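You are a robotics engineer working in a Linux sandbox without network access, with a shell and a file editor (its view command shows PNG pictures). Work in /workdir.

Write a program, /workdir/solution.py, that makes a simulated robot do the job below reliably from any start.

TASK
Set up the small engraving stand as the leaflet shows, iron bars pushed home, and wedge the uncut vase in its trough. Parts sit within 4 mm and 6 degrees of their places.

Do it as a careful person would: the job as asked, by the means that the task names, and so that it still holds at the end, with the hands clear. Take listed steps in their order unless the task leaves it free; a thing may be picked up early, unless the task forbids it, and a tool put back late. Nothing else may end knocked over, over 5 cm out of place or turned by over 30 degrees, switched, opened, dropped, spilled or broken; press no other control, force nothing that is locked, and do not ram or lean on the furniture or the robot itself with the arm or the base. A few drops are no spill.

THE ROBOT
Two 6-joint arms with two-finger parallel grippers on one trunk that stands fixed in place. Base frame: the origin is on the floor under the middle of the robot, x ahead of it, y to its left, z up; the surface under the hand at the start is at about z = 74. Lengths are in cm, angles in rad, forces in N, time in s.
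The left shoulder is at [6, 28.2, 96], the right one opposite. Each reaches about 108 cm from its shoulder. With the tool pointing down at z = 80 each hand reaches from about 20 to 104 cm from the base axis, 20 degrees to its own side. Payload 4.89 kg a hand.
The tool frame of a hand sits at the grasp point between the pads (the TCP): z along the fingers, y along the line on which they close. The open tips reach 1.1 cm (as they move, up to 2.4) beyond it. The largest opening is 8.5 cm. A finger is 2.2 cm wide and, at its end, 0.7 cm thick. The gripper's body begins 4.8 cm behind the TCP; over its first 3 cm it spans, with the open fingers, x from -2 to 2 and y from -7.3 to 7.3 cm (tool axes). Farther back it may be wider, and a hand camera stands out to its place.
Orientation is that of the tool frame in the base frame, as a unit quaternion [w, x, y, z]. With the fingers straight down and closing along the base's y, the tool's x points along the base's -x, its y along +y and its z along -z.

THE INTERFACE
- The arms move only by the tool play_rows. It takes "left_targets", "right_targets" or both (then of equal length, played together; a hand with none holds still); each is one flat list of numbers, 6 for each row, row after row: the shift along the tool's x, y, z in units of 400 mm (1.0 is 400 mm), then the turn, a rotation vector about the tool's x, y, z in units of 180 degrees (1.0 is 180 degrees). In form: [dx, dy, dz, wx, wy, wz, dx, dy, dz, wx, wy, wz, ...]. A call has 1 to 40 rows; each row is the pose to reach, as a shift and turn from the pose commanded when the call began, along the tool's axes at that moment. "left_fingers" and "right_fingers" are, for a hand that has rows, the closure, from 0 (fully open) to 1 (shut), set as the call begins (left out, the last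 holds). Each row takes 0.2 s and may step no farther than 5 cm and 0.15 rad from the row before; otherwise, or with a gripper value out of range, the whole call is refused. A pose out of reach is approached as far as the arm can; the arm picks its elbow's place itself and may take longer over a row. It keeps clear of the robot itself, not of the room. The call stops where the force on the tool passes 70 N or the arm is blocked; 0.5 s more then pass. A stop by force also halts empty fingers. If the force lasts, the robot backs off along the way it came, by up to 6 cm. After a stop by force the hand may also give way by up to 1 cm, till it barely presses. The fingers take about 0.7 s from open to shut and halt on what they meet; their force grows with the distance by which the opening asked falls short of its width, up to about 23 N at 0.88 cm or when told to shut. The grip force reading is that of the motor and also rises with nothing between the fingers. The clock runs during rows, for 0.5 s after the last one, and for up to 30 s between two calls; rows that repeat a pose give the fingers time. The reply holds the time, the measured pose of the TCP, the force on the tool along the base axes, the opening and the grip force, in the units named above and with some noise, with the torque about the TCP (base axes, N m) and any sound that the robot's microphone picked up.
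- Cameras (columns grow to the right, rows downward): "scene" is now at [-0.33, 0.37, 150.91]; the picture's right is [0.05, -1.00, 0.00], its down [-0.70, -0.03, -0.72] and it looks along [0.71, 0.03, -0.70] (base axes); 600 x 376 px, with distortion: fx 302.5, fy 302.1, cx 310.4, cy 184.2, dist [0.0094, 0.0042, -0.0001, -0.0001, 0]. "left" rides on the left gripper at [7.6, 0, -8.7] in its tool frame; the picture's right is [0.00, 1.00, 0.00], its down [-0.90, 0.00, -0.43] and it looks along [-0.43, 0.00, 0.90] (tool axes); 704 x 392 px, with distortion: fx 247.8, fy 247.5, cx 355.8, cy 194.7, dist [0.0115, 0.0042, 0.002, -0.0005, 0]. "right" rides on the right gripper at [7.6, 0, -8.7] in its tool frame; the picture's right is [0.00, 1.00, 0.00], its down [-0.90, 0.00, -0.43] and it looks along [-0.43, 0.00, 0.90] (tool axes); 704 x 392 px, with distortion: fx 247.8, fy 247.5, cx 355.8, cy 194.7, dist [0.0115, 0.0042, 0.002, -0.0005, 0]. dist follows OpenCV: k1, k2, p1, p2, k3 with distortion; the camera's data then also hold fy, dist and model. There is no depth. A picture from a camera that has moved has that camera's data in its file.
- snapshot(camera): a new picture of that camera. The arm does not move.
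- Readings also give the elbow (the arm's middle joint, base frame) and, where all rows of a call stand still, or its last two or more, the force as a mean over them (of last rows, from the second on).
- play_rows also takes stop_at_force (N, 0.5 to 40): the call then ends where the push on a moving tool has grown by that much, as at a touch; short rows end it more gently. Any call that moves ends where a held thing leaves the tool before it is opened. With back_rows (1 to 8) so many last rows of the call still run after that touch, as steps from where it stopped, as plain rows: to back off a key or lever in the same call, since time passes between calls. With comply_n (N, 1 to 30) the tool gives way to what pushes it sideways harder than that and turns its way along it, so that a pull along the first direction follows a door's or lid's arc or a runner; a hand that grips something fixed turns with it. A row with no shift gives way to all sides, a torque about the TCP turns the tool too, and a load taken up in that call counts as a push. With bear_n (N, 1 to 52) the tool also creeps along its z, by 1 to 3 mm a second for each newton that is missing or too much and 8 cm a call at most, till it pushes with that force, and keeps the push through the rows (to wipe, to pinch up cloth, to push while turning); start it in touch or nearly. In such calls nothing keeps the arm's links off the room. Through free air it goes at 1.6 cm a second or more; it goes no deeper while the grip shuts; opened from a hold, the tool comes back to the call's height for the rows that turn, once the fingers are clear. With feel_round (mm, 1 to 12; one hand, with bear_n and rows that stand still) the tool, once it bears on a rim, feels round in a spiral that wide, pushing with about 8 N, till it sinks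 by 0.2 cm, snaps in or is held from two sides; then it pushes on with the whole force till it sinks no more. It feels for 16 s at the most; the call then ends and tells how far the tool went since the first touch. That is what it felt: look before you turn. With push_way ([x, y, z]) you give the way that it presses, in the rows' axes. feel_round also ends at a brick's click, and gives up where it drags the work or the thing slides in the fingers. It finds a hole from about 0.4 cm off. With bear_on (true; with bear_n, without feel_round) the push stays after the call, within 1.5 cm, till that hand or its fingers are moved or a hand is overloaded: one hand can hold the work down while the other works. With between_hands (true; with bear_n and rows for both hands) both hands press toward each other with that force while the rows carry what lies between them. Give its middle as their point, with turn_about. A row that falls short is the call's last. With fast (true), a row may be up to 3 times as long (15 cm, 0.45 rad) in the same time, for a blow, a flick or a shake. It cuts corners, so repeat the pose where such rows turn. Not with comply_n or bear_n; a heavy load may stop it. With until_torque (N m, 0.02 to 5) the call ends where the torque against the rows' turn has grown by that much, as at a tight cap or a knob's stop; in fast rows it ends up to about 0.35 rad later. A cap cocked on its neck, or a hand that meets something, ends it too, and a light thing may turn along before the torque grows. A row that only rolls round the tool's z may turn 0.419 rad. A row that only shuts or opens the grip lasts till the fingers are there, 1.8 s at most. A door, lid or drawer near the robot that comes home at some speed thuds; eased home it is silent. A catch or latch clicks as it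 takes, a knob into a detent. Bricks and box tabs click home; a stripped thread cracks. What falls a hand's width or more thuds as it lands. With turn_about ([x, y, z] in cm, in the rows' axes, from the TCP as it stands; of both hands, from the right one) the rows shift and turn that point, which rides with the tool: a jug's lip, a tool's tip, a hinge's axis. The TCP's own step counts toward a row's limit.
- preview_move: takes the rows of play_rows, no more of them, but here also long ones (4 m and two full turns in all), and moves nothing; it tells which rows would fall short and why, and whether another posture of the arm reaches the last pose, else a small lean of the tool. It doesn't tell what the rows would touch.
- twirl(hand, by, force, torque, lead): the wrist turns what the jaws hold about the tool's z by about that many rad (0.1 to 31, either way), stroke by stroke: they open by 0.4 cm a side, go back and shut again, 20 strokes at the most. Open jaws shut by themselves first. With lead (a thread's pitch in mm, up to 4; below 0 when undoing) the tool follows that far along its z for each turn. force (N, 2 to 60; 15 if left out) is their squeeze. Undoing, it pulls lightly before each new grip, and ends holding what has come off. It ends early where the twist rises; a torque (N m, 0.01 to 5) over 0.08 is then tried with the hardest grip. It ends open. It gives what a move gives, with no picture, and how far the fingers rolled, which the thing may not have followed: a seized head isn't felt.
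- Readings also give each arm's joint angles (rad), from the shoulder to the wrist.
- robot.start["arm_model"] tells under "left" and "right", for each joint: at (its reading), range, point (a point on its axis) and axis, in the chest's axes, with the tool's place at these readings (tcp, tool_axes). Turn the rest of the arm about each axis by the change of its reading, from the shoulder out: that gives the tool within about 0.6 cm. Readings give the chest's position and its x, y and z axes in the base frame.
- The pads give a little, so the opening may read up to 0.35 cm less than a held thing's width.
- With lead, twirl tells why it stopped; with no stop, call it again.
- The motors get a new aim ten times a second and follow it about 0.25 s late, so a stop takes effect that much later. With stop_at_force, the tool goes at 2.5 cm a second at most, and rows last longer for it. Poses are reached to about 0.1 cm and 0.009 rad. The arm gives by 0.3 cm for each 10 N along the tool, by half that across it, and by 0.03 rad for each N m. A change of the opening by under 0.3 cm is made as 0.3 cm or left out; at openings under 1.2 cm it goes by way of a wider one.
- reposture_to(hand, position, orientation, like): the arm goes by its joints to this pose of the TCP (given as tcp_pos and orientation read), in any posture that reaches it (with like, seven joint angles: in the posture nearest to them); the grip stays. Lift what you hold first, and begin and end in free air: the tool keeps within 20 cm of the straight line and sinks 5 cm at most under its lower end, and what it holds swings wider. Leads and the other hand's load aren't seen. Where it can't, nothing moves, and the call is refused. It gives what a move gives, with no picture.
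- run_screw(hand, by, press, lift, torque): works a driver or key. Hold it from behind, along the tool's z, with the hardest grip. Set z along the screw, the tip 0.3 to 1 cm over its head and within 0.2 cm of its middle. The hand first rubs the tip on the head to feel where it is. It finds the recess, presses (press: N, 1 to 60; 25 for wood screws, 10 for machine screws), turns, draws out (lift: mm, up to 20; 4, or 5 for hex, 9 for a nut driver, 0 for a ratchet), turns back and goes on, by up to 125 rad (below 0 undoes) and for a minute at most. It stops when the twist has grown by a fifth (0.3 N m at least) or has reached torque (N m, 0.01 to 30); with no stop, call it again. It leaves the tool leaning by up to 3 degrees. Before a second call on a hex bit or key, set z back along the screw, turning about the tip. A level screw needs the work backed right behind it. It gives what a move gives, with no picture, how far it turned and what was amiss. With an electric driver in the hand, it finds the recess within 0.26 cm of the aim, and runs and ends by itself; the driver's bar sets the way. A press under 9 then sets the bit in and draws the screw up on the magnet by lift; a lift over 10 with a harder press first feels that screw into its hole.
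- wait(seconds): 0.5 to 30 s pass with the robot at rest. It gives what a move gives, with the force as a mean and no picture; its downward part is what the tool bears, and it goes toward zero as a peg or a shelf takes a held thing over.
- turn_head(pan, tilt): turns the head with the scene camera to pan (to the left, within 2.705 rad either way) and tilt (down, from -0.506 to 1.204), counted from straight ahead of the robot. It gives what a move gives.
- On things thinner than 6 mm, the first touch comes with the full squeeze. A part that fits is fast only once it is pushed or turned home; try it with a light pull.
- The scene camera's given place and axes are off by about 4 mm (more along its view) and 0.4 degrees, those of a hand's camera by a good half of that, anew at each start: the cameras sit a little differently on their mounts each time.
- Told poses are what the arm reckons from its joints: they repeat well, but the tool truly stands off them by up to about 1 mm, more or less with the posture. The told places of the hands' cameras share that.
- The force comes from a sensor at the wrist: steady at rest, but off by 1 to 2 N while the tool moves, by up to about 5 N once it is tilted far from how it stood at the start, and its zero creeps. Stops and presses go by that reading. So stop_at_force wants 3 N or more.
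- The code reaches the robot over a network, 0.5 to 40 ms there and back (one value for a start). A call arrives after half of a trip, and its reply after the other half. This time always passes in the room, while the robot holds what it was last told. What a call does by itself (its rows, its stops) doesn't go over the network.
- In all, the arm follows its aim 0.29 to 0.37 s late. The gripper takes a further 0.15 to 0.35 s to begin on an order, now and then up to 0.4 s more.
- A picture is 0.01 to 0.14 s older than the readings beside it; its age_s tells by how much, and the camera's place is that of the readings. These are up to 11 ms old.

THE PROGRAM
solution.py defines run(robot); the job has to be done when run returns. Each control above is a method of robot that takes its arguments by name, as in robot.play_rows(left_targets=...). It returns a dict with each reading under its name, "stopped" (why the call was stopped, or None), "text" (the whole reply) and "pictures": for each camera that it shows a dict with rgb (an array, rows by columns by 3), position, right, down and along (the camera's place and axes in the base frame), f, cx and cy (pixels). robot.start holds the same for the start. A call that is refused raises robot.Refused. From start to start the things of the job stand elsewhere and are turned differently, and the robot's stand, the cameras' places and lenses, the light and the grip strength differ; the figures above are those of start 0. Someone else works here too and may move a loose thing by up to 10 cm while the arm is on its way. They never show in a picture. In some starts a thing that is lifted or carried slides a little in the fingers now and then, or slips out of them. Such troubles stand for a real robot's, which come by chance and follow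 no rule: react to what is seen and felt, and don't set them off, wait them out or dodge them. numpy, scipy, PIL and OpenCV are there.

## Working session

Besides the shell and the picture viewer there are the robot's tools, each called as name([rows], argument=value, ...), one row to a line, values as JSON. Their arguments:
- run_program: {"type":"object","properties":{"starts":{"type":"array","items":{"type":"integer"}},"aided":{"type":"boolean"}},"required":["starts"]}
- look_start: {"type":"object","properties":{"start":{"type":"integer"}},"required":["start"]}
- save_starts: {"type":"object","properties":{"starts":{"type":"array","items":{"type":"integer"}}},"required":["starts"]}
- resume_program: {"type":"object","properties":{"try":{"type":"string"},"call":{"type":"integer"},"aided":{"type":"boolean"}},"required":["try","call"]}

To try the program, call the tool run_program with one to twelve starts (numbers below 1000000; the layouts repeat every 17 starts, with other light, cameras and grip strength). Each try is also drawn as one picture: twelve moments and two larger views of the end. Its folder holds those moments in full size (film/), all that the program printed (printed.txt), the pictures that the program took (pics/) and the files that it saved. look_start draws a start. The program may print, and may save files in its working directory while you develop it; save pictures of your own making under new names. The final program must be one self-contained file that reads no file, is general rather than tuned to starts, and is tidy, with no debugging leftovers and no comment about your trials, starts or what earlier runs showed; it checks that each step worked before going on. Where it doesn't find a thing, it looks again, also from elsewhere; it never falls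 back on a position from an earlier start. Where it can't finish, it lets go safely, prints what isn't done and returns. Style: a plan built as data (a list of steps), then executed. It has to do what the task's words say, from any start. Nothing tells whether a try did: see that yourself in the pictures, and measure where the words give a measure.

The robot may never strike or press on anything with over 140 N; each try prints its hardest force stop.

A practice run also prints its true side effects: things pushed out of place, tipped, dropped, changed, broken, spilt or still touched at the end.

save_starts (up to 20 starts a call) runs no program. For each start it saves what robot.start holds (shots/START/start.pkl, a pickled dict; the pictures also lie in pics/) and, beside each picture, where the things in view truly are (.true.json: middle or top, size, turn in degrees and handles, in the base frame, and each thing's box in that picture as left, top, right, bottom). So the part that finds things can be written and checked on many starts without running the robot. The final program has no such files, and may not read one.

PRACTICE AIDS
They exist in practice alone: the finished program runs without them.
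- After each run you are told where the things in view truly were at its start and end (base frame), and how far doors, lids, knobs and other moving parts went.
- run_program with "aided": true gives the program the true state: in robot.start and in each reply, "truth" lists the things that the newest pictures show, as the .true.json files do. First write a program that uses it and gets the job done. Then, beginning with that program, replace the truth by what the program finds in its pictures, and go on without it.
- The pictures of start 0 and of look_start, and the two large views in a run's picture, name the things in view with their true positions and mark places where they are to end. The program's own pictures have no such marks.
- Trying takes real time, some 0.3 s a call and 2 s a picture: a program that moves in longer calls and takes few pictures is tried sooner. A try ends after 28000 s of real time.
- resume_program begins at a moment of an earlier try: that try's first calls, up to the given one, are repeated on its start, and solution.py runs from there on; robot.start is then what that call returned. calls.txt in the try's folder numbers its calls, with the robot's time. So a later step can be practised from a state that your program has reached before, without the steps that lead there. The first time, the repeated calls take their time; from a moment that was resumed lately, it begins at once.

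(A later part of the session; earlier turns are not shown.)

```bash
cd /workdir && sed -n 520,1075p solution.py
```

```text
def light_terms(points):
    """The terms of the polynomial by which the light changes over the table."""
    ahead, left = ((points[..., 0] - 70) / 40).clip(-1, 1), (points[..., 1] / 60).clip(-1.3, 1.1)
    return np.stack([np.ones_like(left), ahead, left, left ** 2, left ** 3], -1)


def balance(views, middle):
    """Takes the commonest colour on the table about some point as each camera's white, and fits how it changes."""
    points = grid(middle[0] + np.arange(-19, 30, 1.5), middle[1] + np.arange(-61, 62, 1.5), [TABLE]).reshape(-1, 3)
    for camera in {view.camera for view in views}:
        seen, logs = np.hsplit(np.concatenate([view.samples(points) for view in views if view.camera is camera]), 2)
        terms, level = light_terms(seen), logs.mean(1, keepdims=True)
        tint = np.median((logs - level)[level[:, 0] > np.median(level) - 0.3], 0)
        errors = logs - tint - np.median(level)
        for width in (0.05, 0.03, 0.02, 0.02, 0.02, 0.02):
            level = errors.mean(1, keepdims=True)
            weighted = terms.T * np.exp(-0.5 * ((errors - level) ** 2).sum(1) / width ** 2 - 0.5 * (level[:, 0] / 0.25) ** 2)
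            camera.white = np.linalg.solve(weighted @ terms + np.diag([1e-6, 5, 5, 5, 5]), weighted @ logs)
            errors = logs - terms @ camera.white


# ---------------------------------------------------------------- fitting shapes to edges


@dataclass(eq=False)
class Body:
    """A thing in the room. Its state is fixed, loose, held or seated."""
    kind: str
    pose: np.ndarray
    state: str = "loose"

    @property
    def shape(self):
        return SHAPES[self.kind]

    @property
    def corners(self):
        return place(self.pose, self.shape.solid.corners)

    @property
    def position(self):
        return self.pose[:3, 3]


def solid_of(bodies):
    return Solid(np.concatenate([np.zeros((0, 8, 3))] + [body.corners for body in bodies]))


class Edges:
    """A body's outline in one view, with the picture's edge strength on a short line across each of its points."""

    def __init__(self, body, view, others, reach):
        points, tangents, across, contour = body.shape.outline(place(inverse(body.pose), view.eye[None])[0])
        points, tangents, across = place(body.pose, points), tangents @ body.pose[:3, :3].T, across @ body.pose[:3, :3].T
        seen = view.shows(points)
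        seen[seen] = ~others.hides(points[seen] + 0.5 * unit(view.eye - points[seen]), view.eye)
        self.body, self.view, self.points, self.contour = body, view, points[seen], contour[seen]
        self.count = len(self.points)
        if not self.count:
            return
        pixels, depth = view.project(self.points)
        along = view.project(self.points + 0.15 * tangents[seen])[0] - pixels
        normal = unit(along)[:, ::-1] * (1, -1)
        normal *= np.sign(dot(normal, view.project(self.points + 0.15 * across[seen])[0] - pixels))[:, None]
        self.slope = np.stack([dot(normal, view.project(self.points + 0.01 * axis)[0] - pixels) / 0.01
                               for axis in (X, Y, Z)], 1)
        self.reach = int(np.clip(reach * view.lens[0, 0] / depth.mean(), 3, 45))
        steps = np.arange(-self.reach - 2, self.reach + 3)[:, None] * normal[:, None]
        lines = np.concatenate([(pixels + side * along)[:, None] + steps for side in (-1, 0, 1)])
        colours = view.colours(lines).reshape(3, self.count, -1, 3).mean(0)
        tones = colours @ CONTRAST.T
        level = (tones[:, 2:, 0] + tones[:, :-2, 0]) / 2
        self.strength = np.linalg.norm(tones[:, 2:] - tones[:, :-2], axis=2) / (level + 0.3)
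        self.offsets = np.arange(-self.reach - 1, self.reach + 2)
        own = materials_of(colours) @ LIKENESS[[MATERIAL[name] for name in body.shape.materials]].max(0)
        own = np.pad(ndimage.uniform_filter1d(own, 2, axis=1), ((0, 0), (1, 2)), "edge")
        inner, outer = own[:, :-5], own[:, 5:]
        self.fitting = np.where(self.contour[:, None], 0.1 + inner * (0.9 - 0.5 * outer), 0.1 + 0.4 * np.minimum(inner, outer))

    def motion(self, centre):
        """Pixels by which each point moves across its edge for a step about a centre."""
        return np.c_[self.slope, np.cross(self.points - centre, self.slope)]

    def match(self, expected, width):
        """The offset of the likeliest edge near the expected one for each point, and how much to trust it."""
        before, here, after = self.strength[:, :-2], self.strength[:, 1:-1], self.strength[:, 2:]
        peak = (here > before) & (here >= after)
        offsets = self.offsets[1:-1] + 0.5 * (before - after) / np.minimum(before - 2 * here + after, -1e-6) * peak
        trust = peak * self.fitting[:, 1:-1] * here ** 2 / (here ** 2 + 0.1 ** 2)
        likely = trust * np.sqrt(here) / (1 + ((offsets - expected[:, None]) / width) ** 2) ** 2
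        best = np.arange(self.count), likely.argmax(1)
        found = offsets[best]
        return found, trust[best] / (1 + ((found - expected) / width) ** 2) ** 2

    def score(self, shifts):
        """How well the outline lies on edges of the picture, for a stack of shifts of its points."""
        merit = self.fitting * self.strength / (self.strength + 0.25)
        merit = np.pad(merit, ((0, 0), (1, 1)), constant_values=0.3 * merit.mean())
        index = np.clip(np.round(shifts).astype(int) + self.reach + 2, 0, merit.shape[1] - 1)
        return merit[np.arange(self.count), index].sum(-1)


def freedom(across=1.0, up=1.0, tilt=10.0, yaw=10.0):
    """A basis of the steps that a body is expected to make, in cm and degrees."""
    return np.diag([across, across, up, *np.radians([tilt, tilt, yaw])])


def gather(body, views, bodies, reach):
    others = solid_of([b for b in bodies if b is not body])
    return [edges for edges in (Edges(body, view, others, reach) for view in views) if edges.count > 3]


def snap(body, basis, views, bodies):
    """Moves a body within its freedom to where its outline best meets the edges, however far they lie."""
    reach = 2 * (np.abs(basis[:3]).sum(1).max() + 0.5 * body.shape.radius * np.abs(basis[3:]).sum(1).max())
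    found = gather(body, views, bodies, reach)
    if found:
        motions, count = [edges.motion(body.position) @ basis for edges in found], sum(edges.count for edges in found)
        step, _ = climb(lambda steps: sum(edges.score(steps @ motion.T) for edges, motion in zip(found, motions))
                        / count - 0.003 * (steps ** 2).sum(1), basis.shape[1])
        body.pose = nudged(body.pose, basis @ step)


def adjust(freedoms, views, bodies, widths=(2.0, 1.2, 0.8), calibrate=False, slack=0.03):
    """Moves bodies within their freedoms, the views a little and perhaps the cameras' mounts, till edges agree."""
    starts = {body: body.pose for body in freedoms}
    cameras = list({view.camera: None for view in views}) if calibrate else []
    things = list(freedoms) + views + cameras
    slot = {thing: slice(6 * i, 6 * i + 6) for i, thing in enumerate(things)}
    bases = {**freedoms, **{view: freedom(slack, slack, 1.3 * slack, 1.3 * slack) for view in views},
             **{camera: freedom(0.25, 0.25, 0.25, 0.25) for camera in cameras}}
    state = np.zeros(6 * len(things))
    for thing, offset in [(view, view.slip) for view in views] + [(camera, camera.mount) for camera in cameras]:
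        state[slot[thing]] = np.linalg.solve(bases[thing], difference(offset, np.eye(4)))
    for width in widths:
        terms = []
        for edges in (e for body in freedoms for e in gather(body, views, bodies, 0.35 * width)):
            body, view = edges.body, edges.view
            own = -(edges.motion(view.eye).reshape(-1, 2, 3) @ view.pose[:3, :3]).reshape(-1, 6)
            movers = [(body, edges.motion(body.position)), (view, own)] + [(view.camera, own)] * calibrate
            terms.append((edges, np.r_[tuple(slot[thing] for thing, _ in movers)],
                          np.hstack([motion @ bases[thing] for thing, motion in movers])))
        step = np.zeros_like(state)
        for _ in range(4):
            normal, pull = np.eye(len(state)), -state.copy()
            for edges, index, motion in terms:
                found, trust = edges.match(motion @ step[index], width)
                weighted = motion.T * trust / 1.2 ** 2
                normal[np.ix_(index, index)] += weighted @ motion
                pull[index] += weighted @ found
            step = np.linalg.solve(normal, pull)
        state += step
        for body in freedoms:
            body.pose = nudged(starts[body], bases[body] @ state[slot[body]])
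        for camera in cameras:
            camera.mount = nudged(np.eye(4), bases[camera] @ state[slot[camera]])
        for view in views:
            view.slip = nudged(np.eye(4), bases[view] @ state[slot[view]])
            view.locate()


def agreement(body, views, bodies):
    """The share of the body's visible outline that lies on fitting edges, and how many points that outline has."""
    found = gather(body, views, bodies, 0.3)
    trust = sum(edges.match(np.zeros(edges.count), 1.5)[1].sum() for edges in found)
    count = sum(edges.count for edges in found)
    return trust / max(count, 1), count


# ---------------------------------------------------------------- the arms

POINTING_DOWN = turn(Y, 180)
PALM = [block(2.0, 3.75, (-7.7, -4.8), top_y=2.6), block((-5.9, -3.0), 1.6, (-12.3, -8.2))]
HAND_BALLS = np.array([(0, 0, -9.5, 4.3), (0, 0, -13.5, 4.5), (0, 0, -18, 4.6), (8, 0, -9.5, 2.4), (5, 0, -11, 2.2)])
FINGER_BALLS = np.array([(0, side * y, z, radius) for side in (1, -1) for y, z, radius in ((3.5, -5, 3.6), (2.5, 0, 3))])


def tip_reach(gap):
    """How far the finger tips stand beyond the TCP at an opening."""
    return np.sqrt(5.714 ** 2 - (3.758 - (8.5 - gap) / 2) ** 2) - 3.205


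def finger_blocks(gap):
    """Pads, fingers, knuckles and links of the gripper, in the tool frame."""
    pad, tip = gap / 2, tip_reach(gap)
    side = [block(1.1, (pad, pad + 1.35), (tip - 0.7, tip), top_y=(pad, pad + 0.7)),
            block(1.1, (pad, pad + 1.35), (tip - 3.0, tip - 0.7)),
            block(1.6, (pad, pad + 3.2), (tip - 4.2, tip - 3.0), 1.1, (pad, pad + 1.35)),
            block(1.9, (1.0, 7.3), (-9.1, tip - 4.2), 1.6, (pad, pad + 3.2))]
    return side + [corners * (1, -1, 1) for corners in side]


@cache
def gripper_points(gap):
    blocks = finger_blocks(gap)
    return np.r_[surface_points(blocks[:2] + blocks[4:6], 1.0), surface_points(blocks[2:4] + blocks[6:] + PALM, 2.0)]


def place_balls(poses, balls):
    centres = place(poses, balls[:, :3])
    return np.concatenate([centres, np.broadcast_to(balls[:, 3:], centres.shape[:-1] + (1,))], -1)


def ball_gap(first, second):
    """The least distance between two sets of balls."""
    first, second = first[..., :, None, :], second[..., None, :, :]
    return (np.linalg.norm(first[..., :3] - second[..., :3], axis=-1) - first[..., 3] - second[..., 3]).min((-1, -2))


class Arm:
    """The build of one six-joint arm. Poses and joint angles may come in stacks."""

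    def __init__(self, name, start):
        model = start["arm_model"][name]
        points, axes = np.array(model["point"]), np.array(model["axis"])
        self.name, self.sense = name, np.sign(axes[0, 2])
        self.limits = np.delete(model["range"], 2, 0) + (0.1, -0.1)
        self.limits[2, 0], self.limits[4] = 0.3, np.radians((25, 155))
        self.shoulder = np.array(start["chest position"]) + (*points[0, :2], points[1, 2])
        self.upper = np.linalg.norm(np.cross(points[3] - points[1], axes[1]))
        self.fore = np.linalg.norm(np.cross(points[4] - points[3], axes[1]))
        self.offset = (points[5] - points[0]) @ axes[1]
        self.wrist = abs((points[6] - points[5]) @ axes[5])
        self.hand = abs((model["tcp"] - points[5]) @ axes[6])

    def orientation(self, joints):
        swing, lift, bend, pitch, lean, roll = np.moveaxis(joints, -1, 0)
        return (spin(Z, self.sense * swing) @ spin(Y, lift + bend - pitch)
                @ spin(X, self.sense * (np.pi / 2 - lean)) @ spin(Z, -self.sense * roll) @ POINTING_DOWN[:3, :3])

    def joints(self, poses):
        """Joint angles, elbow up, for tool poses; not a number where the arm does not reach."""
        wrist = poses[..., :3, 3] - self.hand * poses[..., :3, 2] - self.shoulder
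        span = np.maximum(np.hypot(wrist[..., 0], wrist[..., 1]), 20)
        swing = np.arctan2(wrist[..., 1], wrist[..., 0]) - np.arcsin(self.offset / span)
        tool = spin(Z, -swing) @ poses[..., :3, :3]
        pitch = np.arctan2(-tool[..., 0, 2], -tool[..., 2, 2])
        lean = np.arcsin(np.clip(tool[..., 1, 2], -1, 1))
        out = np.sqrt(span ** 2 - self.offset ** 2) - self.wrist * np.cos(pitch)
        up = wrist[..., 2] + self.wrist * np.sin(pitch)
        cosine = (out ** 2 + up ** 2 - self.upper ** 2 - self.fore ** 2) / (2 * self.upper * self.fore)
        bend = np.arccos(np.clip(cosine, -1, 1))
        lift = np.arctan2(out, up) - np.arctan2(self.fore * np.sin(bend), self.upper + self.fore * cosine)
        rest = spin(X, -lean) @ spin(Y, -pitch) @ tool @ POINTING_DOWN[:3, :3]
        roll = np.arctan2(rest[..., 1, 0], rest[..., 0, 0])
        joints = np.stack([self.sense * swing, lift, bend, lift + bend - pitch,
                           np.pi / 2 - self.sense * lean, -self.sense * roll], -1)
        within = ((joints > self.limits[:, 0]) & (joints < self.limits[:, 1])).all(-1) & (span > 25)
        return np.where(within[..., None], joints, np.nan)

    def balls(self, joints):
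        """The links from the shoulder to the wrist as balls (x, y, z, radius)."""
        frame = spin(Z, self.sense * joints[..., 0])
        def pointing(angle):
            return frame[..., 0] * np.sin(angle)[..., None] + frame[..., 2] * np.cos(angle)[..., None]
        inward = self.offset * frame[..., 1]
        elbow = self.shoulder + self.upper * pointing(joints[..., 1])
        first = elbow + self.fore * pointing(joints[..., 1] + joints[..., 2])
        last = first + inward + self.wrist * pointing(joints[..., 1] + joints[..., 2] - joints[..., 3] + np.pi / 2)
        links = [(self.shoulder + inward, elbow + inward, 6, 7.0), (elbow, first, 7, 6.0),
                 (first, first + inward, 3, 6.5), (first + inward, last, 2, 6.5)]
        centres = np.concatenate([np.linspace(a, b, count, axis=-2) for a, b, count, _ in links], -2)
        radii = np.concatenate([[radius] * count for _, _, count, radius in links])
        return np.concatenate([centres, np.broadcast_to(radii[:, None], centres.shape[:-1] + (1,))], -1)

    def sweep(self, poses):
        """The balls of the arm, the wrist and the fingers in all those of some tool poses that it reaches."""
        balls = np.concatenate([self.balls(self.joints(poses)), place_balls(poses, np.r_[HAND_BALLS, FINGER_BALLS])], -2)
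        return balls[~np.isnan(balls).any(-1)]

    def line(self, start, end, step, straight=True):
        """Rows from one pose to another. The wrist turns as its joints would, and the TCP goes straight or as they would."""
< truncated lines 273-286 >
...               return rows[1:]
            count += 1 + count // 4


class Hand(Arm):
    """An arm with its gripper, its camera and its latest readings. The grip is the tool's pose in its load's frame."""

    def __init__(self, name, start):
        super().__init__(name, start)
        self.camera, self.load, self.width = Camera(name), None, None
        self.grip = self.planned_grip = None
        self.attempt, self.failures = None, []
        self.read(start)
        self.camera_place = inverse(self.pose) @ camera_pose(start["pictures"][name])
        self.rest = shift(34, 42 if name == "left" else -38, 114) @ POINTING_DOWN

    def read(self, reply):
        w, x, y, z = reply[f"{self.name}_orientation"]
        self.pose = make_pose(Rotation.from_quat([x, y, z, w]).as_matrix(), reply[f"{self.name}_tcp_pos"])
        self.gap, self.angles = reply[f"{self.name}_finger_gap"], np.delete(reply[f"{self.name}_joint angles"], 2)
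        if self.load:
            self.load.pose = self.pose @ inverse(self.grip)

    def centred_load(self):
        """The load's pose, with only such slip from the planned grip as flat pads allow."""
        slip = difference(inverse(self.planned_grip) @ self.grip, np.eye(4)) * (1, 0, 1, 0, 1, 0)
        return self.pose @ inverse(self.planned_grip @ nudged(np.eye(4), slip))

    def load_points(self):
        """Points on the load in the tool's frame, if there is one."""
        return place(inverse(self.grip), self.load.shape.points) if self.load else None

    def gripper(self):
        """The blocks of the gripper as it stands."""
        return place(self.pose, np.array(finger_blocks(self.gap) + PALM))

    def bulk(self):
        """The balls of the arm and the wrist as they stand."""
        return np.r_[self.balls(self.angles), place_balls(self.pose, HAND_BALLS)]


# ---------------------------------------------------------------- finding things

STANDING = ("base", "leaflet")
ANY_TURNS = make_pose(Rotation.random(500, random_state=0).as_matrix())
OCCLUDING = [MATERIAL[name] for name in ("walnut", "pine", "red")]


def upright(direction):
    """The smallest turn that points a direction straight down."""
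    axis = np.cross(direction, -Z)
    return make_pose(spin(unit(axis) if axis @ axis > 1e-9 else X, np.arccos(np.clip(-direction[2], -1, 1))))


def gap_between(shape, a, b):
    """The largest distance between matching points of a shape in two poses, whichever twin suits best."""
    if isinstance(shape, Lathed):
        return np.linalg.norm(place(a, shape.ends) - place(b, shape.ends), axis=-1).max(-1)
    corners = shape.solid.corners.reshape(-1, 3)
    return np.min([np.linalg.norm(place(a, corners) - place(b @ twin, corners), axis=-1).max(-1)
                   for twin in shape.twins], 0)


class Votes:
    """For each cell of a region, how well all views agree that it holds a given material that is not yet explained."""

    def __init__(self, materials, views, backdrops, low, high, cell):
        self.low, self.cell = np.array(low, float), cell
        self.size = np.ceil(np.subtract(high, low) / cell).astype(int) + 1
        self.materials = sorted(set(materials))
        sums = np.zeros((*self.size[::-1], len(self.materials)), np.float32)
        counts = np.zeros(self.size[::-1], np.float32)
        for view, (depth, material) in zip(views, backdrops):
            explained = np.where(depth < 999, view.suits(material), 0)[..., None]
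            own = view.evidence[..., [MATERIAL[name] for name in self.materials]] / np.float32(255)
            in_front = view.evidence[..., OCCLUDING].max(2, keepdims=True) / np.float32(255)
            votes = np.log(0.04 + np.maximum(own * (1 - 0.6 * explained), 0.4 * in_front * (1 - explained)))
            image = np.dstack([votes, np.where(view.clear, np.minimum(depth, 200), 0)]).astype(np.float32)
            to_pixels = view.lens @ inverse(view.pose)[:3]
            for level in range(self.size[2]):
                plane = np.c_[to_pixels[:, :2] * cell, to_pixels @ np.r_[self.low + level * cell * Z, 1]]
                flat = cv2.warpPerspective(image, plane, tuple(self.size[:2].tolist()),
                                           flags=cv2.WARP_INVERSE_MAP | cv2.INTER_NEAREST)
                distance = plane[2, 0] * np.arange(self.size[0]) + plane[2, 1] * np.arange(self.size[1])[:, None] + plane[2, 2]
                seen = (distance > 3) & (distance < flat[..., -1] + 0.3)
                sums[level] += flat[..., :-1] * seen[..., None]
                counts[level] += seen
        self.cells = np.moveaxis(np.exp((sums - 0.6) / (counts[..., None] + 0.3)), -1, 0).copy()
        self.cells[:, 0] = self.cells[:, :, [0, -1]] = self.cells[..., [0, -1]] = 0
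        self.any = self.cells.max(0)

    def rate(self, shape, poses):
        """How well the shape fills the voted cells, and leaves those around it, in each of some poses."""
        def read(cells, points):
            where = (place(poses, points) - self.low) / self.cell
            return ndimage.map_coordinates(cells, np.moveaxis(where, -1, 0)[::-1], order=1)
        inside, materials, outside = shape.template
        filled = [read(cells, inside[materials == name]).mean(-1) * np.mean(materials == name) ** 0.5
                  for name, cells in zip(self.materials, self.cells) if name in materials]
        weight = sum(np.mean(materials == name) ** 0.5 for name in self.materials)
        sunk = np.maximum(TABLE - 0.1 - place(poses, shape.solid.corners.reshape(-1, 3))[..., 2].min(-1), 0)
        return sum(filled) / weight - 0.5 * read(self.any, outside).mean(-1) - 0.3 * sunk

    def poses(self, shape, turns, count=40):
        """The best places for the shape in each of some orientations, with their ratings."""
        inside, materials, outside = shape.template
        anchor = inside[np.linalg.norm(inside - inside.mean(0), axis=1).argmin()]
        strides = np.array([1, self.size[0], self.size[0] * self.size[1]])
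        starts = np.flatnonzero(self.any > 0.35)
        starts = starts[::1 + len(starts) // 20000]
        layers = np.array([self.materials.index(name) for name in materials]) * self.any.size
        found = []
        for rotation in turns:
            steps = np.round(place(rotation, np.r_[inside, outside] - anchor) / self.cell).astype(int) @ strides
            cells = starts[np.argsort(-self.any.take(starts + steps[:10, None], mode="clip").sum(0))[:400]]
            filled = cells + steps[:len(inside), None]
            filled = self.cells.take(filled + layers[:, None], mode="clip") * (filled > 0) * (filled < self.any.size)
            rating = filled.mean(0) - 0.5 * self.any.take(cells + steps[len(inside):, None], mode="clip").mean(0)
            best = cells[np.argsort(-rating)[:count]]
            where = np.c_[np.unravel_index(best, self.any.shape)[::-1]] * self.cell + self.low
            found.append(moved(rotation, where - rotation[:3, :3] @ anchor))
        poses = np.concatenate(found)
        return poses, np.concatenate([self.rate(shape, poses[i:i + 2000]) for i in range(0, len(poses), 2000)])


def resting_turns(shape, yaws=None):
    step = min(12.0, 40 / shape.radius)
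    yaws = np.arange(0, 360, step) if yaws is None else np.arange(*yaws, step)
    turns = []
    for rest in shape.rests:
        for rotation in turn(Z, yaws) @ upright(rest):
            if not turns or gap_between(shape, np.array(turns), rotation).min() > 0.25:
                turns.append(rotation)
    return np.array(turns)


def lowest(body):
    return body.corners[..., 2].min()


def settle(body, bodies):
    """Lays a body exactly on the table if it all but rests there or has nothing to lean on, and tells whether it did."""
    if isinstance(body.shape, Lathed):
        down = -body.pose[2, :2]
        body.pose = body.pose @ make_pose(spin(Z, np.arctan2(down[0], -down[1])))
        return False
    downs = place(body.pose @ body.shape.twins, body.shape.rests).reshape(-1, 3) - body.position
    down = downs[downs[:, 2].argmin()]
    alone = solid_of([b for b in bodies if b is not body]).distance(place(body.pose, body.shape.points)).min() > 0.4
    resting = down[2] < -np.cos(np.radians(4)) and lowest(body) < TABLE + 0.25
    if not (alone or resting or body.kind in STANDING):
        return False
    body.pose = make_pose(upright(down)[:3, :3] @ body.pose[:3, :3], body.position)
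    body.pose = moved(body.pose, (TABLE - lowest(body)) * Z)
    return True


def refine(body, views, bodies, loose=1.0):
    """Fits a roughly placed body to the views."""
    tilt = loose * min(6.0, 25 / body.shape.radius)
    if body.kind not in STANDING:
        snap(body, freedom(0.3 * loose, 0.3 * loose, tilt, tilt), views, bodies)
        adjust({body: freedom(0.5, 0.5, 5, 5)}, views, bodies, (1.5, 1.0))
    if settle(body, bodies):
        snap(body, freedom(0.3 * loose, 0, 0, tilt), views, bodies)
        adjust({body: freedom(0.5, 0, 0, 5)}, views, bodies, (1.5, 1.0))


def marks(body, views, bodies):
    """How many more points of a body's outline lie on edges than would by chance."""
    share, count = agreement(body, views, bodies)
    return (share - 0.2) * count


def pitting(body, views, bodies):
    """How much darker than their rims the body's pits look, beyond what grain would do, summed over the views."""
    others, total = solid_of([b for b in bodies if b is not body]), 0.0
    for (point, normal, radius), view in itertools.product(body.shape.pits, views):
        rim = spin(normal, np.radians(np.arange(0, 360, 90))) @ X * (radius + 0.55)
        points = place(body.pose, point + np.r_[[0 * X], rim])
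        rays = unit(view.eye - points)
        if rays[0] @ body.pose[:3, :3] @ normal > 0.35 and view.shows(points).all() and not others.hides(points + 0.3 * rays, view.eye).any():
            tones = np.log(view.colours(view.project(points)[0][None])[0].mean(1) + 0.05)
            total += np.clip(np.median(tones[1:]) - tones[0], 0, 0.7) - 0.2
    return total


def supported(poses, points, bodies, reach):
    """Whether, in each of some poses, any of some points are within reach of the table or of a body."""
    props, points = solid_of([body for body in bodies if body.kind != "leaflet"]), place(poses, points)
    return np.minimum(points[..., 2] - TABLE, props.distance(points, reach)).min(-1) < reach


def coverage(body, views, backdrops):
    """How well the body's pixels suit it, the area in cm2 by which it explains more than the backdrop, and its area."""
    support = gain = area = 0.0
    for view, (known_depth, known_material) in zip(views, backdrops):
        depth, material = view.render([body])
        front = (depth < known_depth) & view.clear
        new, old = view.suits(material, front), view.suits(known_material, front)
        patch = (depth[front] / view.lens[0, 0]) ** 2
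        support, area = support + new @ patch, area + patch.sum()
        gain += np.log((new + 0.1) / (old + 0.1)) @ patch / np.log(11)
    return support / max(area, 1e-6), gain, area


def flipped(body, views, bodies, margin):
    """The body's pose turned over, if its finer marks speak for that by some margin."""
    if not body.shape.flips or body.state == "seated":
        return None
    others = [b for b in bodies if b is not body]
    backdrops = [view.render(others) for view in views]
    rivals = [Body(body.kind, body.pose @ flip) for flip in [np.eye(4), *body.shape.flips]]
    scores = [marks(rival, views, others) + 3 * coverage(rival, views, backdrops)[1] + 12 * pitting(rival, views, others)
              for rival in rivals]
    scores[0] += margin * (4 + 0.03 * agreement(body, views, others)[1])
    return rivals[np.argmax(scores)].pose if np.argmax(scores) else None


def convincing(support, edges):
    return support > 0.5 and edges > 0.2 and support + edges > 0.85


def search(kind, count, views, known, low, high, cell=0.4, turns=None):
    """Finds up to count more bodies of a kind between two corners of space; a doubtful find gives way to a better one."""
    shape, found, gains, plain = SHAPES[kind], [], {}, 0
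    backdrops = [view.render(known) for view in views]
    votes = Votes(shape.materials, views, backdrops, low, high, cell)
    poses, ratings = votes.poses(shape, resting_turns(shape) if turns is None else turns)
    poses = poses[np.argsort(-ratings)]
    poses = poses[supported(poses, shape.template[0][:30], known, 2.5)]
    for _ in range(count + 3):
        taken = solid_of(known + found)
        poses = poses[(taken.distance(place(poses, shape.template[0][:30]), 0.1) < 0).mean(1) < 0.15] if len(poses) else poses
        if plain == count or not len(poses):
            break
        near = np.linalg.norm(poses[:, :3, 3] - poses[0, :3, 3], axis=1) < 0.5 * shape.radius
        rivals, poses, trials = poses[near], poses[~near], []
        while len(rivals) and len(trials) < 6:
            body = Body(kind, rivals[0])
            rivals = rivals[gap_between(shape, rivals, body.pose) > 1.0 + 0.15 * shape.radius]
            basis = freedom(cell, cell, 50 / shape.radius, 30 / shape.radius)
            step, _ = climb(lambda steps: votes.rate(shape, nudged(body.pose, steps @ basis))
                                 - 0.004 * (steps ** 2).sum(1), 6, 4, 100)
            body.pose = nudged(body.pose, basis @ step)
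            if all(gap_between(shape, body.pose, other.pose) > 0.7 for *_, other in trials):
                refine(body, views, known + found, cell / 0.4)
                support, gain, area = coverage(body, views, backdrops)
                edges, _ = agreement(body, views, known + found)
                trials.append((gain, area, support, edges, body))
            else:
                trials.append(trials[-1])
        area = max(1e-6, max(t[1] for t in trials))
        gain, own_area, support, edges, body = max(trials, key=lambda t: t[0] / area + t[3])
        if gain > 0 and convincing(support, edges) and supported(body.pose, shape.points, known + found, 0.9):
            other_way = flipped(body, views, known + found, 0)
            if other_way is not None:
                body.pose = other_way
                refine(body, views, known + found, 0.5)
            found.append(body)
            gains[body], plain = gain, plain + (gain > 0.2 * own_area and support + edges > 1.05)
            backdrops = [view.render(known + found) for view in views]
    return sorted(found, key=gains.get, reverse=True)[:count]


# ---------------------------------------------------------------- planning

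# The table, the wall, the partition and the show vases, as they stand about the fixed base board.
FURNITURE = np.array([block((-22, 50), (-65, 160), (-10, -0.25)), block((-150, 60), (-90, -68), (-40, 150)),
                      block((47, 70), 160, (-40, 150)), block((32, 48), (47, 110), (0, 42))])
LEAFLET_FOLD = block((-9.6, 9.7), 21, (0, 26.5), top_x=(-0.2, 0.5))
```

```bash
cd /workdir && sed -n 1075,1560p solution.py
```

```text
LEAFLET_FOLD = block((-9.6, 9.7), 21, (0, 26.5), top_x=(-0.2, 0.5))
CLUTTER = block((30, 130), 100, (TABLE, TABLE + 12))
BACK_OFF = 7.0
DEPTHS = (-0.4, 0.5, 1.0, 1.8)

# For each kind of part: the axis that the fingers close along, the width there, the middles of the grips, and a penalty.
GRIPS = {
    "leg": [(axis, 2.8, [(0, 0, 2.4), (0, 0, 1.0), (0, 0, -0.5)], 0) for axis in (X, Y)],
    "bearer": [(X, 3.2, [(0, 0, -1.3)], 0), (X, 3.2, [(0, 4.5, 0.5), (0, -4.5, 0.5)], 2),
               (Z, 5.4, [(0, 4.7, 0), (0, -4.7, 0)], 2)],
    "plank": [(Y, 5.6, [(0, 0, 0.7)], 0), (Y, 5.6, [(2.5, 0, 0.7), (-2.5, 0, 0.7)], 1.5), (Z, 4.2, [(0, 0, 0)], 1)],
    "bar": [(spin(Z, roll) @ X, 1.0, [(0, 0, -2.3)], abs(roll)) for roll in (0, 0.2, -0.2, 0.4, -0.4)]
           + [(X, 1.0, [(0, 0, -5.8), (0, 0, 0.5), (0, 0, 3.5)], 2), (X, 1.0, [(0, 0, -7.5), (0, 0, 6.5)], 5)],
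    "cleat": [(X, 2.4, [(0, 0, 1.0), (0, 0, 2.1)], 0), (Y, 4.8, [(0, 0, 1.0), (0, 0, 2.1)], 0.3)],
    "wedge": [(Y, 2.8, [(-0.2, 0, 1.0), (-0.1, 0, 2.2), (0, 0, 3.0), (0, 0, 3.7)], 0),
              (unit(X - Z / 14), 2.7, [(-0.15, 0, 2.2), (-0.05, 0, 3.6)], 3)],
    "vase": [(spin(Z, roll) @ X, 5.0, [(0, 0, -2.2)], abs(roll)) for roll in (0, 0.35, -0.35)] + [(X, 5.6, [(0, 0, 1.0)], 5)],
}


@cache
def grips_of(kind):
    """The tool's poses in a part's frame that grip it, with their widths and with costs for a poor hold."""
    shape, tools, widths, costs = SHAPES[kind], [], [], []
    for axis, width, middles, penalty in GRIPS[kind]:
        side = unit(np.cross(axis, Z if abs(axis[2]) < 0.5 else X))
        frames = np.concatenate([make_pose(np.c_[side, sign * axis, np.cross(side, sign * axis)]) @ turn(Y, np.arange(0, 360, 10))
                                 for sign in (1, -1)])
        poses = np.concatenate([moved(frames, middle) @ shift(z=depth - tip_reach(width)) for middle in middles for depth in DEPTHS])
        shallow = isinstance(shape, Lathed) * np.tile(np.repeat(1.5 / np.abs(DEPTHS), len(frames)), len(middles))
        pads = grid(np.linspace(-0.9, 0.9, 4), [-width / 2, width / 2], tip_reach(width) - np.arange(0.1, 3.7, 0.25))
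        touching = shape.solid.distance(place(poses, pads.swapaxes(0, 1).reshape(-1, 3))) < 0.1
        area = touching.reshape(len(poses), 2, -1).sum(2).min(1) * 0.55 * 0.25
        points = gripper_points(width + 1)
        free = np.minimum(shape.solid.distance(place(poses, points)).min(1) - 0.35,
                          (shape.solid.distance(place(poses, HAND_BALLS[:, :3]), 6) - HAND_BALLS[:, 3]).min(1) - 0.8)
        good = (free > 0) & (area > 0.9)
        tools, widths = tools + [poses[good]], widths + [np.full(good.sum(), width)]
        costs.append(penalty + 5 / area[good] + shallow[good])
    tools, widths, costs = map(np.concatenate, (tools, widths, costs))
    return tools, widths, costs - costs.min()


def tightness(clearance):
    return np.where(clearance > 0.25, 0.6 / (np.abs(clearance) + 0.1), np.inf)


class Space:
    """What a hand has to keep clear of: some blocks, and the other arm as balls."""

    def __init__(self, hand, blocks, other_arm):
        self.hand, self.solid, self.other_arm = hand, Solid(blocks), other_arm

    def cluttered(self):
        """This space without the layer above the table in which a loose thing may stand."""
        return Space(self.hand, np.r_[self.solid.corners, [CLUTTER]], self.other_arm)

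    def clearance(self, tools, gaps, load=None):
        """How far the arm, the hand and the points of its load stay from it all, in each of some tool poses."""
        joints, result = self.hand.joints(tools), np.full(len(tools), -9.0)
        gaps = np.broadcast_to(np.round(gaps, 1), len(tools))
        for gap in np.unique(gaps):
            rows = np.flatnonzero((gaps == gap) & ~np.isnan(joints[:, 0]))
            links, wrist = self.hand.balls(joints[rows]), place_balls(tools[rows], HAND_BALLS)
            balls, fingers = np.concatenate([links[:, 3:], wrist], 1), place_balls(tools[rows], FINGER_BALLS)
            points = gripper_points(gap) if load is None else np.r_[gripper_points(gap), load]
            result[rows] = np.min([(self.solid.distance(balls[..., :3], 11) - balls[..., 3]).min(1) - 0.5,
                                   self.solid.distance(place(tools[rows], points)).min(1),
                                   ball_gap(np.concatenate([balls, fingers], 1), self.other_arm),
                                   10 * (ball_gap(np.concatenate([wrist[:, 3:], fingers], 1), links[:, :13]) + 1.5)], 0)
        return result

    def awkwardness(self, tools):
        """A cost for tool poses that lean, that bring joints near their limits, or that are like one that failed."""
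        joints = self.hand.joints(tools)
        margins = np.minimum(joints - self.hand.limits[:, 0], self.hand.limits[:, 1] - joints)
        lean = np.arccos(np.clip(-tools[:, 2, 2], -1, 1))
        across = np.maximum(-np.sign(self.hand.shoulder[1]) * tools[:, 1, 3], 0)
        cost = 2 * np.exp(-margins / 0.15).sum(1) + 1.5 * lean ** 2 + 0.0015 * across ** 2
        for failed in self.hand.failures:
            cost += 3 * (np.abs(tools - failed) < (0.4, 0.4, 0.4, 2.5)).all((1, 2))
        return np.where(np.isnan(cost) | (lean > 1.65), np.inf, cost)

    def sweep(self, tools, stages, allowed):
        """The least clearance over stages, each a function from tool poses and their indices to poses and openings."""
        result = np.where(allowed, 3.0, -9.0)
        for stage in stages:
            rows = np.flatnonzero(result > 0.25)
            result[rows] = np.minimum(result[rows], self.clearance(*stage(tools[rows], rows)))
        return result

    def taking(self, tools, widths):
        """The cost of gripping something in each of some tool poses, and the opening to come with."""
        cost, choices = self.awkwardness(tools), []
        closed = self.sweep(tools, [lambda poses, rows: (poses, widths[rows])], cost < np.inf)
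        for spare in (1.0, 0.5):
            gaps = np.minimum(widths + 2 * spare, 8.5)
            stages = [lambda poses, rows, back=back: (poses @ shift(z=-back), gaps[rows]) for back in (0, 2, 4.5, BACK_OFF)]
            choices.append(tightness(np.minimum(closed, self.sweep(tools, stages, closed > 0.25))) + 0.5 / spare)
        return cost + np.min(choices, 0), np.minimum(widths + np.where(np.argmin(choices, 0), 1, 2), 8.5)

    def putting(self, tools, widths, lead):
        """The cost of bringing something along the offsets in lead to each of some tool poses, and of letting go."""
        cost = self.awkwardness(tools)
        stages = [lambda poses, rows, back=back: (poses @ shift(z=-back), widths[rows] + 1) for back in (0, 3, BACK_OFF)]
        stages += [lambda poses, rows, offset=offset: (moved(poses, offset), widths[rows]) for offset in lead]
        return cost + tightness(self.sweep(tools, stages, cost < np.inf) - 0.1)

    def ways_up(self, pose, gap, load=None):
        """Rows that rise from a pose without nearing anything, each to a height from which the hand may travel."""
        inward, ways, free = unit((self.hand.shoulder - pose[:3, 3]) * (1, 1, 0)), [], self.cluttered()
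        for penalty, direction in ((0, Z), (6, Z + 0.6 * inward), (8, Z - pose[:3, 2]), (12, inward)):
            rows = moved(pose, np.arange(0, 42, 2.0)[:, None] * unit(direction))
            clearance = self.clearance(rows, gap, load)
            safe = np.minimum.accumulate(clearance[1:]) > min(0.6, clearance[0] - 0.15)
            tops = np.flatnonzero(np.r_[True, safe] & (free.clearance(rows, gap, load) > 2))
            ways += [(2 * top + penalty, rows[:top + 1]) for top in tops[::2]]
        return ways

    def way_out(self):
        """A pose near the hand's with more room, and nearer its rest, that it gets to without nearing anything."""
        lengths = np.arange(9)
        ways = moved(self.hand.pose, BALL[:, None] * lengths[:, None]).reshape(-1, 4, 4)
        near, far = [space.clearance(ways, self.hand.gap, self.hand.load_points()).reshape(len(BALL), -1)
                     for space in (self, self.cluttered())]
        safe = np.minimum.accumulate(near, 1) > min(0.6, near[0, 0] - 0.15)
        merit = np.where(safe, near + far - 0.02 * lengths, -np.inf).ravel()
        return ways[np.argmax(merit - 0.05 * np.linalg.norm(ways[:, :3, 3] - self.hand.rest[:3, 3], axis=1))]

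    def route(self, end, gap, load=None, step=4.0):
        """Rows up from where the hand is, and rows on across and down to a pose, as low as is safe; None if there are none."""
        free, ups, downs = self.cluttered(), self.ways_up(self.hand.pose, self.hand.gap, load), self.ways_up(end, gap, load)
        pairs = sorted(itertools.product(ups, downs), key=lambda pair: pair[0][0] + pair[1][0])
        pairs = [pairs[i] for i in np.unique(np.geomspace(1, len(pairs), 40).astype(int)) - 1] if pairs else []
        middle = moved(self.hand.rest, (14, -0.4 * self.hand.rest[1, 3], 0))
        for vias, straight in itertools.product(([], [middle]), (True, False)):
            for (_, up), (_, down) in pairs:
                corners = [up[-1], *vias, down[-1]]
                across = np.concatenate([self.hand.line(a, b, step, straight) for a, b in zip(corners, corners[1:])])
                if all(free.clearance(across, width, load).min() > 1.9 for width in {gap, self.hand.gap}):
                    return up[1:], np.concatenate([across, down[-1:], down[::-1]])
        return None

    def first_clear(self, tools, costs):
        """Those of some tool poses that stand well clear of everything, cheapest first."""
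        order, free = np.argsort(costs)[:np.isfinite(costs).sum()], self.cluttered()
        for i in range(0, len(order), 150):
            rows = order[i:i + 150]
            for row in rows[free.clearance(tools[rows], self.hand.gap) > 2.5]:
                yield costs[row], tools[row]

    def vantages(self, points, screens, worth):
        """Tool poses from which the hand's camera sees some points past screens; worth rates the directions."""
        middle = points.mean(0)
        reach = max(21, 8 + 1.4 * np.linalg.norm(points - middle, axis=1).max())
        frames = (turn(Z, np.arange(0, 360, 20))[:, None] @ turn(Y, [115, 130, 145, 165])).reshape(-1, 4, 4)
        frames = np.concatenate([moved(frames, middle) @ shift(z=-distance) for distance in (reach, reach + 7)])
        seen = np.array([~screens.hides(points + 0.3 * unit(eye - points), eye) for eye in frames[:, :3, 3]])
        merit = worth(frames[:, :3, 2]) * reach / np.linalg.norm(frames[:, :3, 3] - middle, axis=1)
        aims = (turn(Z, np.arange(0, 360, 45))[:, None] @ turn(Y, [0, 25, -25]) @ turn(X, -15)).reshape(-1, 4, 4)
        cameras = frames[:, None] @ aims
        local = place(inverse(cameras), points)
        framed = (np.abs(local[..., 0]) < 1.15 * local[..., 2]) & (np.abs(local[..., 1] / local[..., 2] + 0.28) < 0.42)
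        merit = ((framed & seen[:, None]).mean(2) * merit[:, None]).ravel()
        tools = cameras.reshape(-1, 4, 4) @ inverse(self.hand.camera_place)
        return self.first_clear(tools, np.where(merit > 0.15 * merit.max(), 0.3 * self.awkwardness(tools) - 6 * merit, np.inf))


@dataclass
class Move:
    """A way to take a part, seen as one of its twins, to a goal."""
    cost: float = np.inf
    hand: Hand = None
    part: Body = None
    twin: np.ndarray = None
    grip: np.ndarray = None
    width: float = None
    opening: float = None
    goal: np.ndarray = None


def cheapest(moves):
    return min(moves, key=lambda move: move.cost, default=Move())


def goal_costs(space, kind, goal, lead):
    """The cost of each grip on a kind of part for putting it at a goal."""
    grips, widths, costs = grips_of(kind)
    return costs + space.putting(goal @ grips, widths, lead)


def best_move(space, part, goal, lead, costs, batch=250):
    """The cheapest move of a part to a goal, given what each grip costs there."""
    grips, widths, _ = grips_of(part.kind)
    twin, grip = grid(range(len(part.shape.twins)), np.flatnonzero(costs < np.inf)).reshape(-1, 2).T.astype(int)
    tools = part.pose @ part.shape.twins[twin] @ grips[grip]
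    guess = costs[grip] + space.awkwardness(tools)
    order, best = np.argsort(guess)[:np.isfinite(guess).sum()], Move()
    for rows in np.split(order, range(batch, len(order), batch)):
        if not len(rows) or guess[rows[0]] + 0.7 > best.cost:
            break
        taking, openings = space.taking(tools[rows], widths[grip[rows]])
        totals = taking + costs[grip[rows]]
        for i in np.argsort(totals)[:min(8, np.sum(totals < best.cost))]:
            tool, chosen = tools[rows[i]], grip[rows[i]]
            load = place(inverse(grips[chosen]), part.shape.points)
            if (space.ways_up(tool, widths[chosen], load) and space.ways_up(tool @ shift(z=-BACK_OFF), openings[i])
                    and space.ways_up(moved(goal, lead[0]) @ grips[chosen], widths[chosen], load)):
                best = Move(totals[i], space.hand, part, part.shape.twins[twin[rows[i]]], grips[chosen], widths[chosen],
                            openings[i], goal)
                break
    return best


# ---------------------------------------------------------------- driving the robot


class Dropped(Trouble):
    """A part has left the fingers."""


class Rig:
    """The robot with its two hands and three cameras, and the things known to be around it."""

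    def __init__(self, robot):
        self.robot, self.head = robot, Camera("scene")
        self.hands = [Hand(name, robot.start) for name in ("left", "right")]
        self.base, self.bodies = None, []

    def other(self, hand):
        return self.hands[hand is self.hands[0]]

    def space(self, hand, without=(), extra=(), ahead=()):
        """What the hand has to keep clear of, but for its load; ahead are poses that the other hand is about to take."""
        bodies = [body for body in self.bodies if body is not hand.load and body not in without] + list(extra)
        blocks = [place(self.base.pose, FURNITURE) if self.base else CLUTTER[None] - 12 * Z] + [body.corners for body in bodies]
        blocks += [place(body.pose, LEAFLET_FOLD[None]) for body in bodies if body.kind == "leaflet"]
        other = self.other(hand)
        return Space(hand, np.concatenate(blocks), np.r_[other.bulk(), other.sweep(np.array([other.pose, *ahead]))])

    def play(self, hand, poses, gap=None, **options):
        """Takes the hand through some poses, and tells whether it was stopped on the way."""
        if gap is not None:
            options[f"{hand.name}_fingers"] = float(np.clip(1 - gap / 8.5, 0, 1))
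        for i in range(0, len(poses), 40):
            rows = inverse(hand.pose) @ np.array(poses[i:i + 40])
            rows = np.c_[rows[:, :3, 3] / 40, Rotation.from_matrix(rows[:, :3, :3]).as_rotvec() / np.pi]
            try:
                reply = self.robot.play_rows(**{f"{hand.name}_targets": rows.ravel().tolist()}, **options)
            except self.robot.Refused as refusal:
                raise Trouble(f"a move was refused: {refusal}") from refusal
            for each in self.hands:
                each.read(reply)
            if hand.load and (hand.gap < hand.width - 0.7 or "left the tool" in (reply["stopped"] or "")):
                kind = hand.load.kind
                self.bodies.remove(hand.load)
                hand.load = None
                raise Dropped(f"the {kind} slipped out of the fingers")
            if reply["stopped"]:
                return True
        return False

    def fingers(self, hand, gap):
        self.play(hand, [hand.pose] * 4, gap)

    def arrive(self, hand, rows, **options):
        """Takes the hand through some rows and makes sure that it got to the last."""
        stopped = self.play(hand, [*rows, rows[-1]], **options)
        distance, angle = apart(hand.pose, rows[-1])
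        if stopped or distance > 1.5 or angle > 5:
            raise Trouble(f"the {hand.name} hand did not get where it was sent")

    def glide(self, hand, pose, step=1.0, **options):
        self.arrive(hand, hand.line(hand.pose, pose, step), **options)

    def feel(self, hand, poses, force, step=0.2):
        """Goes slowly through some poses until something is felt, and tells whether it was."""
        rows = np.concatenate([hand.line(a, b, step) for a, b in zip([hand.pose, *poses], poses)])
        return self.play(hand, rows, stop_at_force=force)

    def ease(self, hand, pose):
        """Feels its way to a pose, going on after a light touch as long as that gains ground; tells whether it got there."""
        before, left = np.inf, apart(hand.pose, pose)[0]
        while left < before - 0.1:
            touched = self.feel(hand, [pose], 5, 0.15)
            before, left = left, apart(hand.pose, pose)[0]
            if not touched or left < 0.2:
                break
        return left < 0.35

    def route(self, hand, pose, gap):
        return self.space(hand).route(pose, hand.gap if gap is None else gap, hand.load_points(), 3.0 if hand.load else 4.0)

    def edge_out(self, hand):
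        self.feel(hand, [self.space(hand).way_out()], 8, 0.5)

    def visit(self, hand, poses, gap=None):
        """Takes the hand to the first of some poses that it has a clear way to, and tells whether there was one."""
        for _ in range(3):
            if not self.space(hand).ways_up(hand.pose, hand.gap, hand.load_points()):
                self.edge_out(hand)
        for pose in poses:
            way = self.route(hand, pose, gap)
            if way:
                up, onward = way
                if len(up):
                    self.arrive(hand, up)
                self.arrive(hand, onward, gap=gap)
                return True
        return False

    def travel(self, hand, pose, gap=None):
        """Takes the hand to a pose by a clear way, and sets its opening on the way."""
        if not self.visit(hand, [pose], gap):
            raise Trouble(f"there is no clear way for the {hand.name} hand")

    def park(self, hand):
        """Takes an empty hand to its rest, edging toward it as long as it has no clear way."""
        for _ in range(4):
            if apart(hand.pose, hand.rest)[0] < 3 or self.visit(hand, [hand.rest], 8.5):
                return
            self.edge_out(hand)
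        self.travel(hand, hand.rest, 8.5)

    def park_both(self):
        """Takes both hands to their rests, first the one that has a clear way."""
        for hand in sorted(self.hands, key=lambda hand: self.route(hand, hand.rest, 8.5) is None):
            self.park(hand)

    def look(self, camera):
        picture = self.robot.snapshot(camera=camera.name)
        hulls = [corners for hand in self.hands for corners in hand.gripper()]
        hulls += [ball[:3] + ball[3] * BALL for hand in self.hands if hand.camera is not camera for ball in hand.bulk()]
        return View(camera, picture["pictures"][camera.name], hulls)


# ---------------------------------------------------------------- the plan


@dataclass(eq=False)
class Step:
    """Puts a part of some kind at its seat, given in the base board's frame.

    The part comes along the offsets in lead, tipped by slant degrees, and rests on the parts of the steps named in on.
    It is let go short of its seat; one that slides is then pushed home.
    """
    name: str
    kind: str
    seat: np.ndarray
    lead: tuple
    on: tuple = ()
    short: float = 0.03
    slant: float = 0.0
    slides: bool = False
    begun: bool = False
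    pushes: int = 0
    part: Body = None


def make_plan():
    sides, ends = {"left": 8.5, "right": -8.5}, {"rear": 4.5, "front": -4.5}
    across, lying = turn(Z, 90), turn(X, 90)
    return [
        *[Step(f"{end} {side} leg", "leg", shift(x, y, 6.8), [(0, 0, 3.2)])
          for end, x in ends.items() for side, y in sides.items()],
        *[Step(f"{side} bearer", "bearer", shift(0, y, 13.5) @ across, [(0, 0, 3.2)], [f"{end} {side} leg" for end in ends])
          for side, y in sides.items()],
        Step("plank", "plank", shift(0, 0, 15.3) @ across, [(0, 0, 4.6)], ["left bearer", "right bearer"]),
        *[Step(f"{side} bar", "bar", shift(-2.0, y, 14.8) @ across @ lying, [(-10.6, 0, 0)], [f"{side} bearer"],
               short=3.9, slides=True) for side, y in sides.items()],
        Step("cleat", "cleat", shift(0, 13.6, 18.9) @ across, [(0, 0, 3.4)], ["plank"], short=0.1),
        Step("vase", "vase", shift(0, 0.15, 19.6) @ lying, [(0, -0.7, 7.4), (0, -0.7, 0.55), (0, 0, 0.55)], ["plank"],
             short=0.15, slant=-2.5),
        Step("wedge", "wedge", shift(0, -13.25, 20.0) @ across, [(0, -1.2, 3.8), (0, 0, 2.8)], ["plank"]),
    ]


# ---------------------------------------------------------------- keeping track of the parts

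HOME = 0.22
PARTS = {"plank": 1, "vase": 1, "wedge": 1, "bearer": 2, "leg": 4, "cleat": 1, "bar": 2}
# Places of a hand camera over the table, about the base board, with the headings of the hand.
ROUNDS = [(-20, 42, 0), (-20, 21, 0), (-20, 0, 0), (-20, -21, 0), (-20, -42, 0), (2, 34, 0), (2, 11, 0), (2, -11, 0),
          (2, -34, 0), (12, 30, -110), (12, -30, 110), (-8, 6, 90), (-8, -6, -90), (14, 8, -150), (14, -8, 150)]


def shown(body, views, bodies):
    """Whether the views show the body where it is thought to be."""
    others = [b for b in bodies if b is not body]
    support = coverage(body, views, [view.render(others) for view in views])[0]
    edges = agreement(body, views, others)[0]
    return convincing(support, edges) and flipped(body, views, others, 1) is None


class Lookout(Rig):
    """A rig that keeps track of the parts."""

    def __init__(self, robot, plan):
        super().__init__(robot)
        self.plan, self.steps, self.surveys = plan, {step.name: step for step in plan}, 0

    def loose(self, kind=None):
        return [body for body in self.bodies if body.state == "loose" and kind in (None, body.kind)]

    def seat(self, step):
        """Where a step's part belongs; on a single other part, it goes by where that one is."""
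        if len(step.on) == 1 and self.steps[step.on[0]].part:
            support = self.steps[step.on[0]]
            return support.part.pose @ inverse(support.seat) @ step.seat
        return self.base.pose @ step.seat

    def way_in(self, step):
        return -self.base.pose[:3, :3] @ unit(np.array(step.lead[-1], float))

    def standing_out(self, step):
        """How far a seated part is from home."""
        return (self.seat(step)[:3, 3] - step.part.position) @ self.way_in(step)

    def round_views(self, stations):
        """Pictures of the table from above, each by the hand that gets nearest to its station."""
        variants = grid([0, 4, 8, 12, 16], [0, 10, 20], [0, 20, -20, 40, -40]).reshape(-1, 3)
        back, tilt, swing = variants.T
        tours, views = {hand: [] for hand in self.hands}, []
        for eye, heading in stations:
            choices = []
            for hand in self.hands:
                inward = unit((hand.shoulder - eye) * (1, 1, 0)) if eye[1] > hand.shoulder[1] - 12 else Y
                turns = turn(Z, heading + swing) @ turn(Y, -tilt) @ POINTING_DOWN
                tools = moved(turns, eye + back[:, None] * inward - turns[:, :3, :3] @ hand.camera_place[:3, 3])
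                costs = back + tilt / 5 + np.abs(swing) / 10 + 3 * (eye[1] * hand.shoulder[1] <= 0)
                choices += [(cost, hand, tool) for cost, tool in itertools.islice(self.space(hand).first_clear(tools, costs), 1)]
            if choices:
                _, hand, tool = min(choices, key=lambda choice: choice[0])
                tours[hand].append(tool)
        for hand, tour in tours.items():
            while tour:
                tour.sort(key=lambda tool: apart(hand.pose, tool)[0] + 15 * abs(hand.joints(tool)[5] - hand.angles[5]))
                if self.visit(hand, [tour.pop(0)]):
                    views.append(self.look(hand.camera))
            self.park(hand)
        return views

    def find_base(self):
        """Finds the base board roughly: with the head's camera, turning the head if need be, or else with the hands'."""
        turns = resting_turns(SHAPES["base"], (-30, 30))
        for pan in (None, 0.3, -0.3, "hands"):
            if pan == "hands":
                views = self.round_views([(np.array([52, y, 122.0]), 0) for y in (30, 10, -10, -30)])
            else:
                if pan:
                    self.robot.turn_head(pan=pan, tilt=0.8)
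                views = [self.look(self.head)]
            balance(views, (72, 0))
            for base in search("base", 1, views, [], (40, -40, TABLE), (100, 30, TABLE + 4), 0.6, turns):
                self.base, base.state = base, "fixed"
                return
        raise Trouble("the base board is not to be seen")

    def learn_room(self, views):
        """Finds the base board and what is fixed around it, and learns how the hand cameras sit."""
        middle, turns = self.base.position, resting_turns(SHAPES["base"], (-30, 30))
        balance(views, middle)
        found = search("base", 1, views, [], middle - (22, 28, 0), middle + (22, 28, 4), 0.5, turns)
        if not found:
            raise Trouble("the base board is not to be seen from above")
        self.base.pose = found[0].pose
        adjust({self.base: freedom(1, 0.02, 0.02, 2)}, views, [self.base], (4, 3, 2, 1.2), calibrate=True)
        for view in views:
            view.refresh()
        self.bodies = [self.base] + [Body(kind, self.base.pose, "fixed") for kind in FIXTURES]
        middle = self.base.position
        for leaflet in search("leaflet", 1, views, self.bodies, middle + (5, -45, -1), middle + (50, 45, 29), 1.0,
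                              resting_turns(SHAPES["leaflet"], (-30, 30))):
            leaflet.state = "fixed"
            self.bodies.append(leaflet)

    def survey(self):
        """Looks the whole table over, checks the known parts and seeks the others. Each survey looks from other places."""
        self.park_both()
        if not self.base:
            self.find_base()
        first, swing = not self.bodies, (0, 1, -1)[self.surveys % 3]
        unseen = [Body("leaflet", self.base.pose @ shift(30), "fixed")] * first
        self.surveys, self.bodies = self.surveys + 1, self.bodies + unseen
        views = self.round_views([(self.base.position + (x + 3 * swing, y + 5 * swing, 40), heading) for x, y, heading in ROUNDS])
        if first:
```

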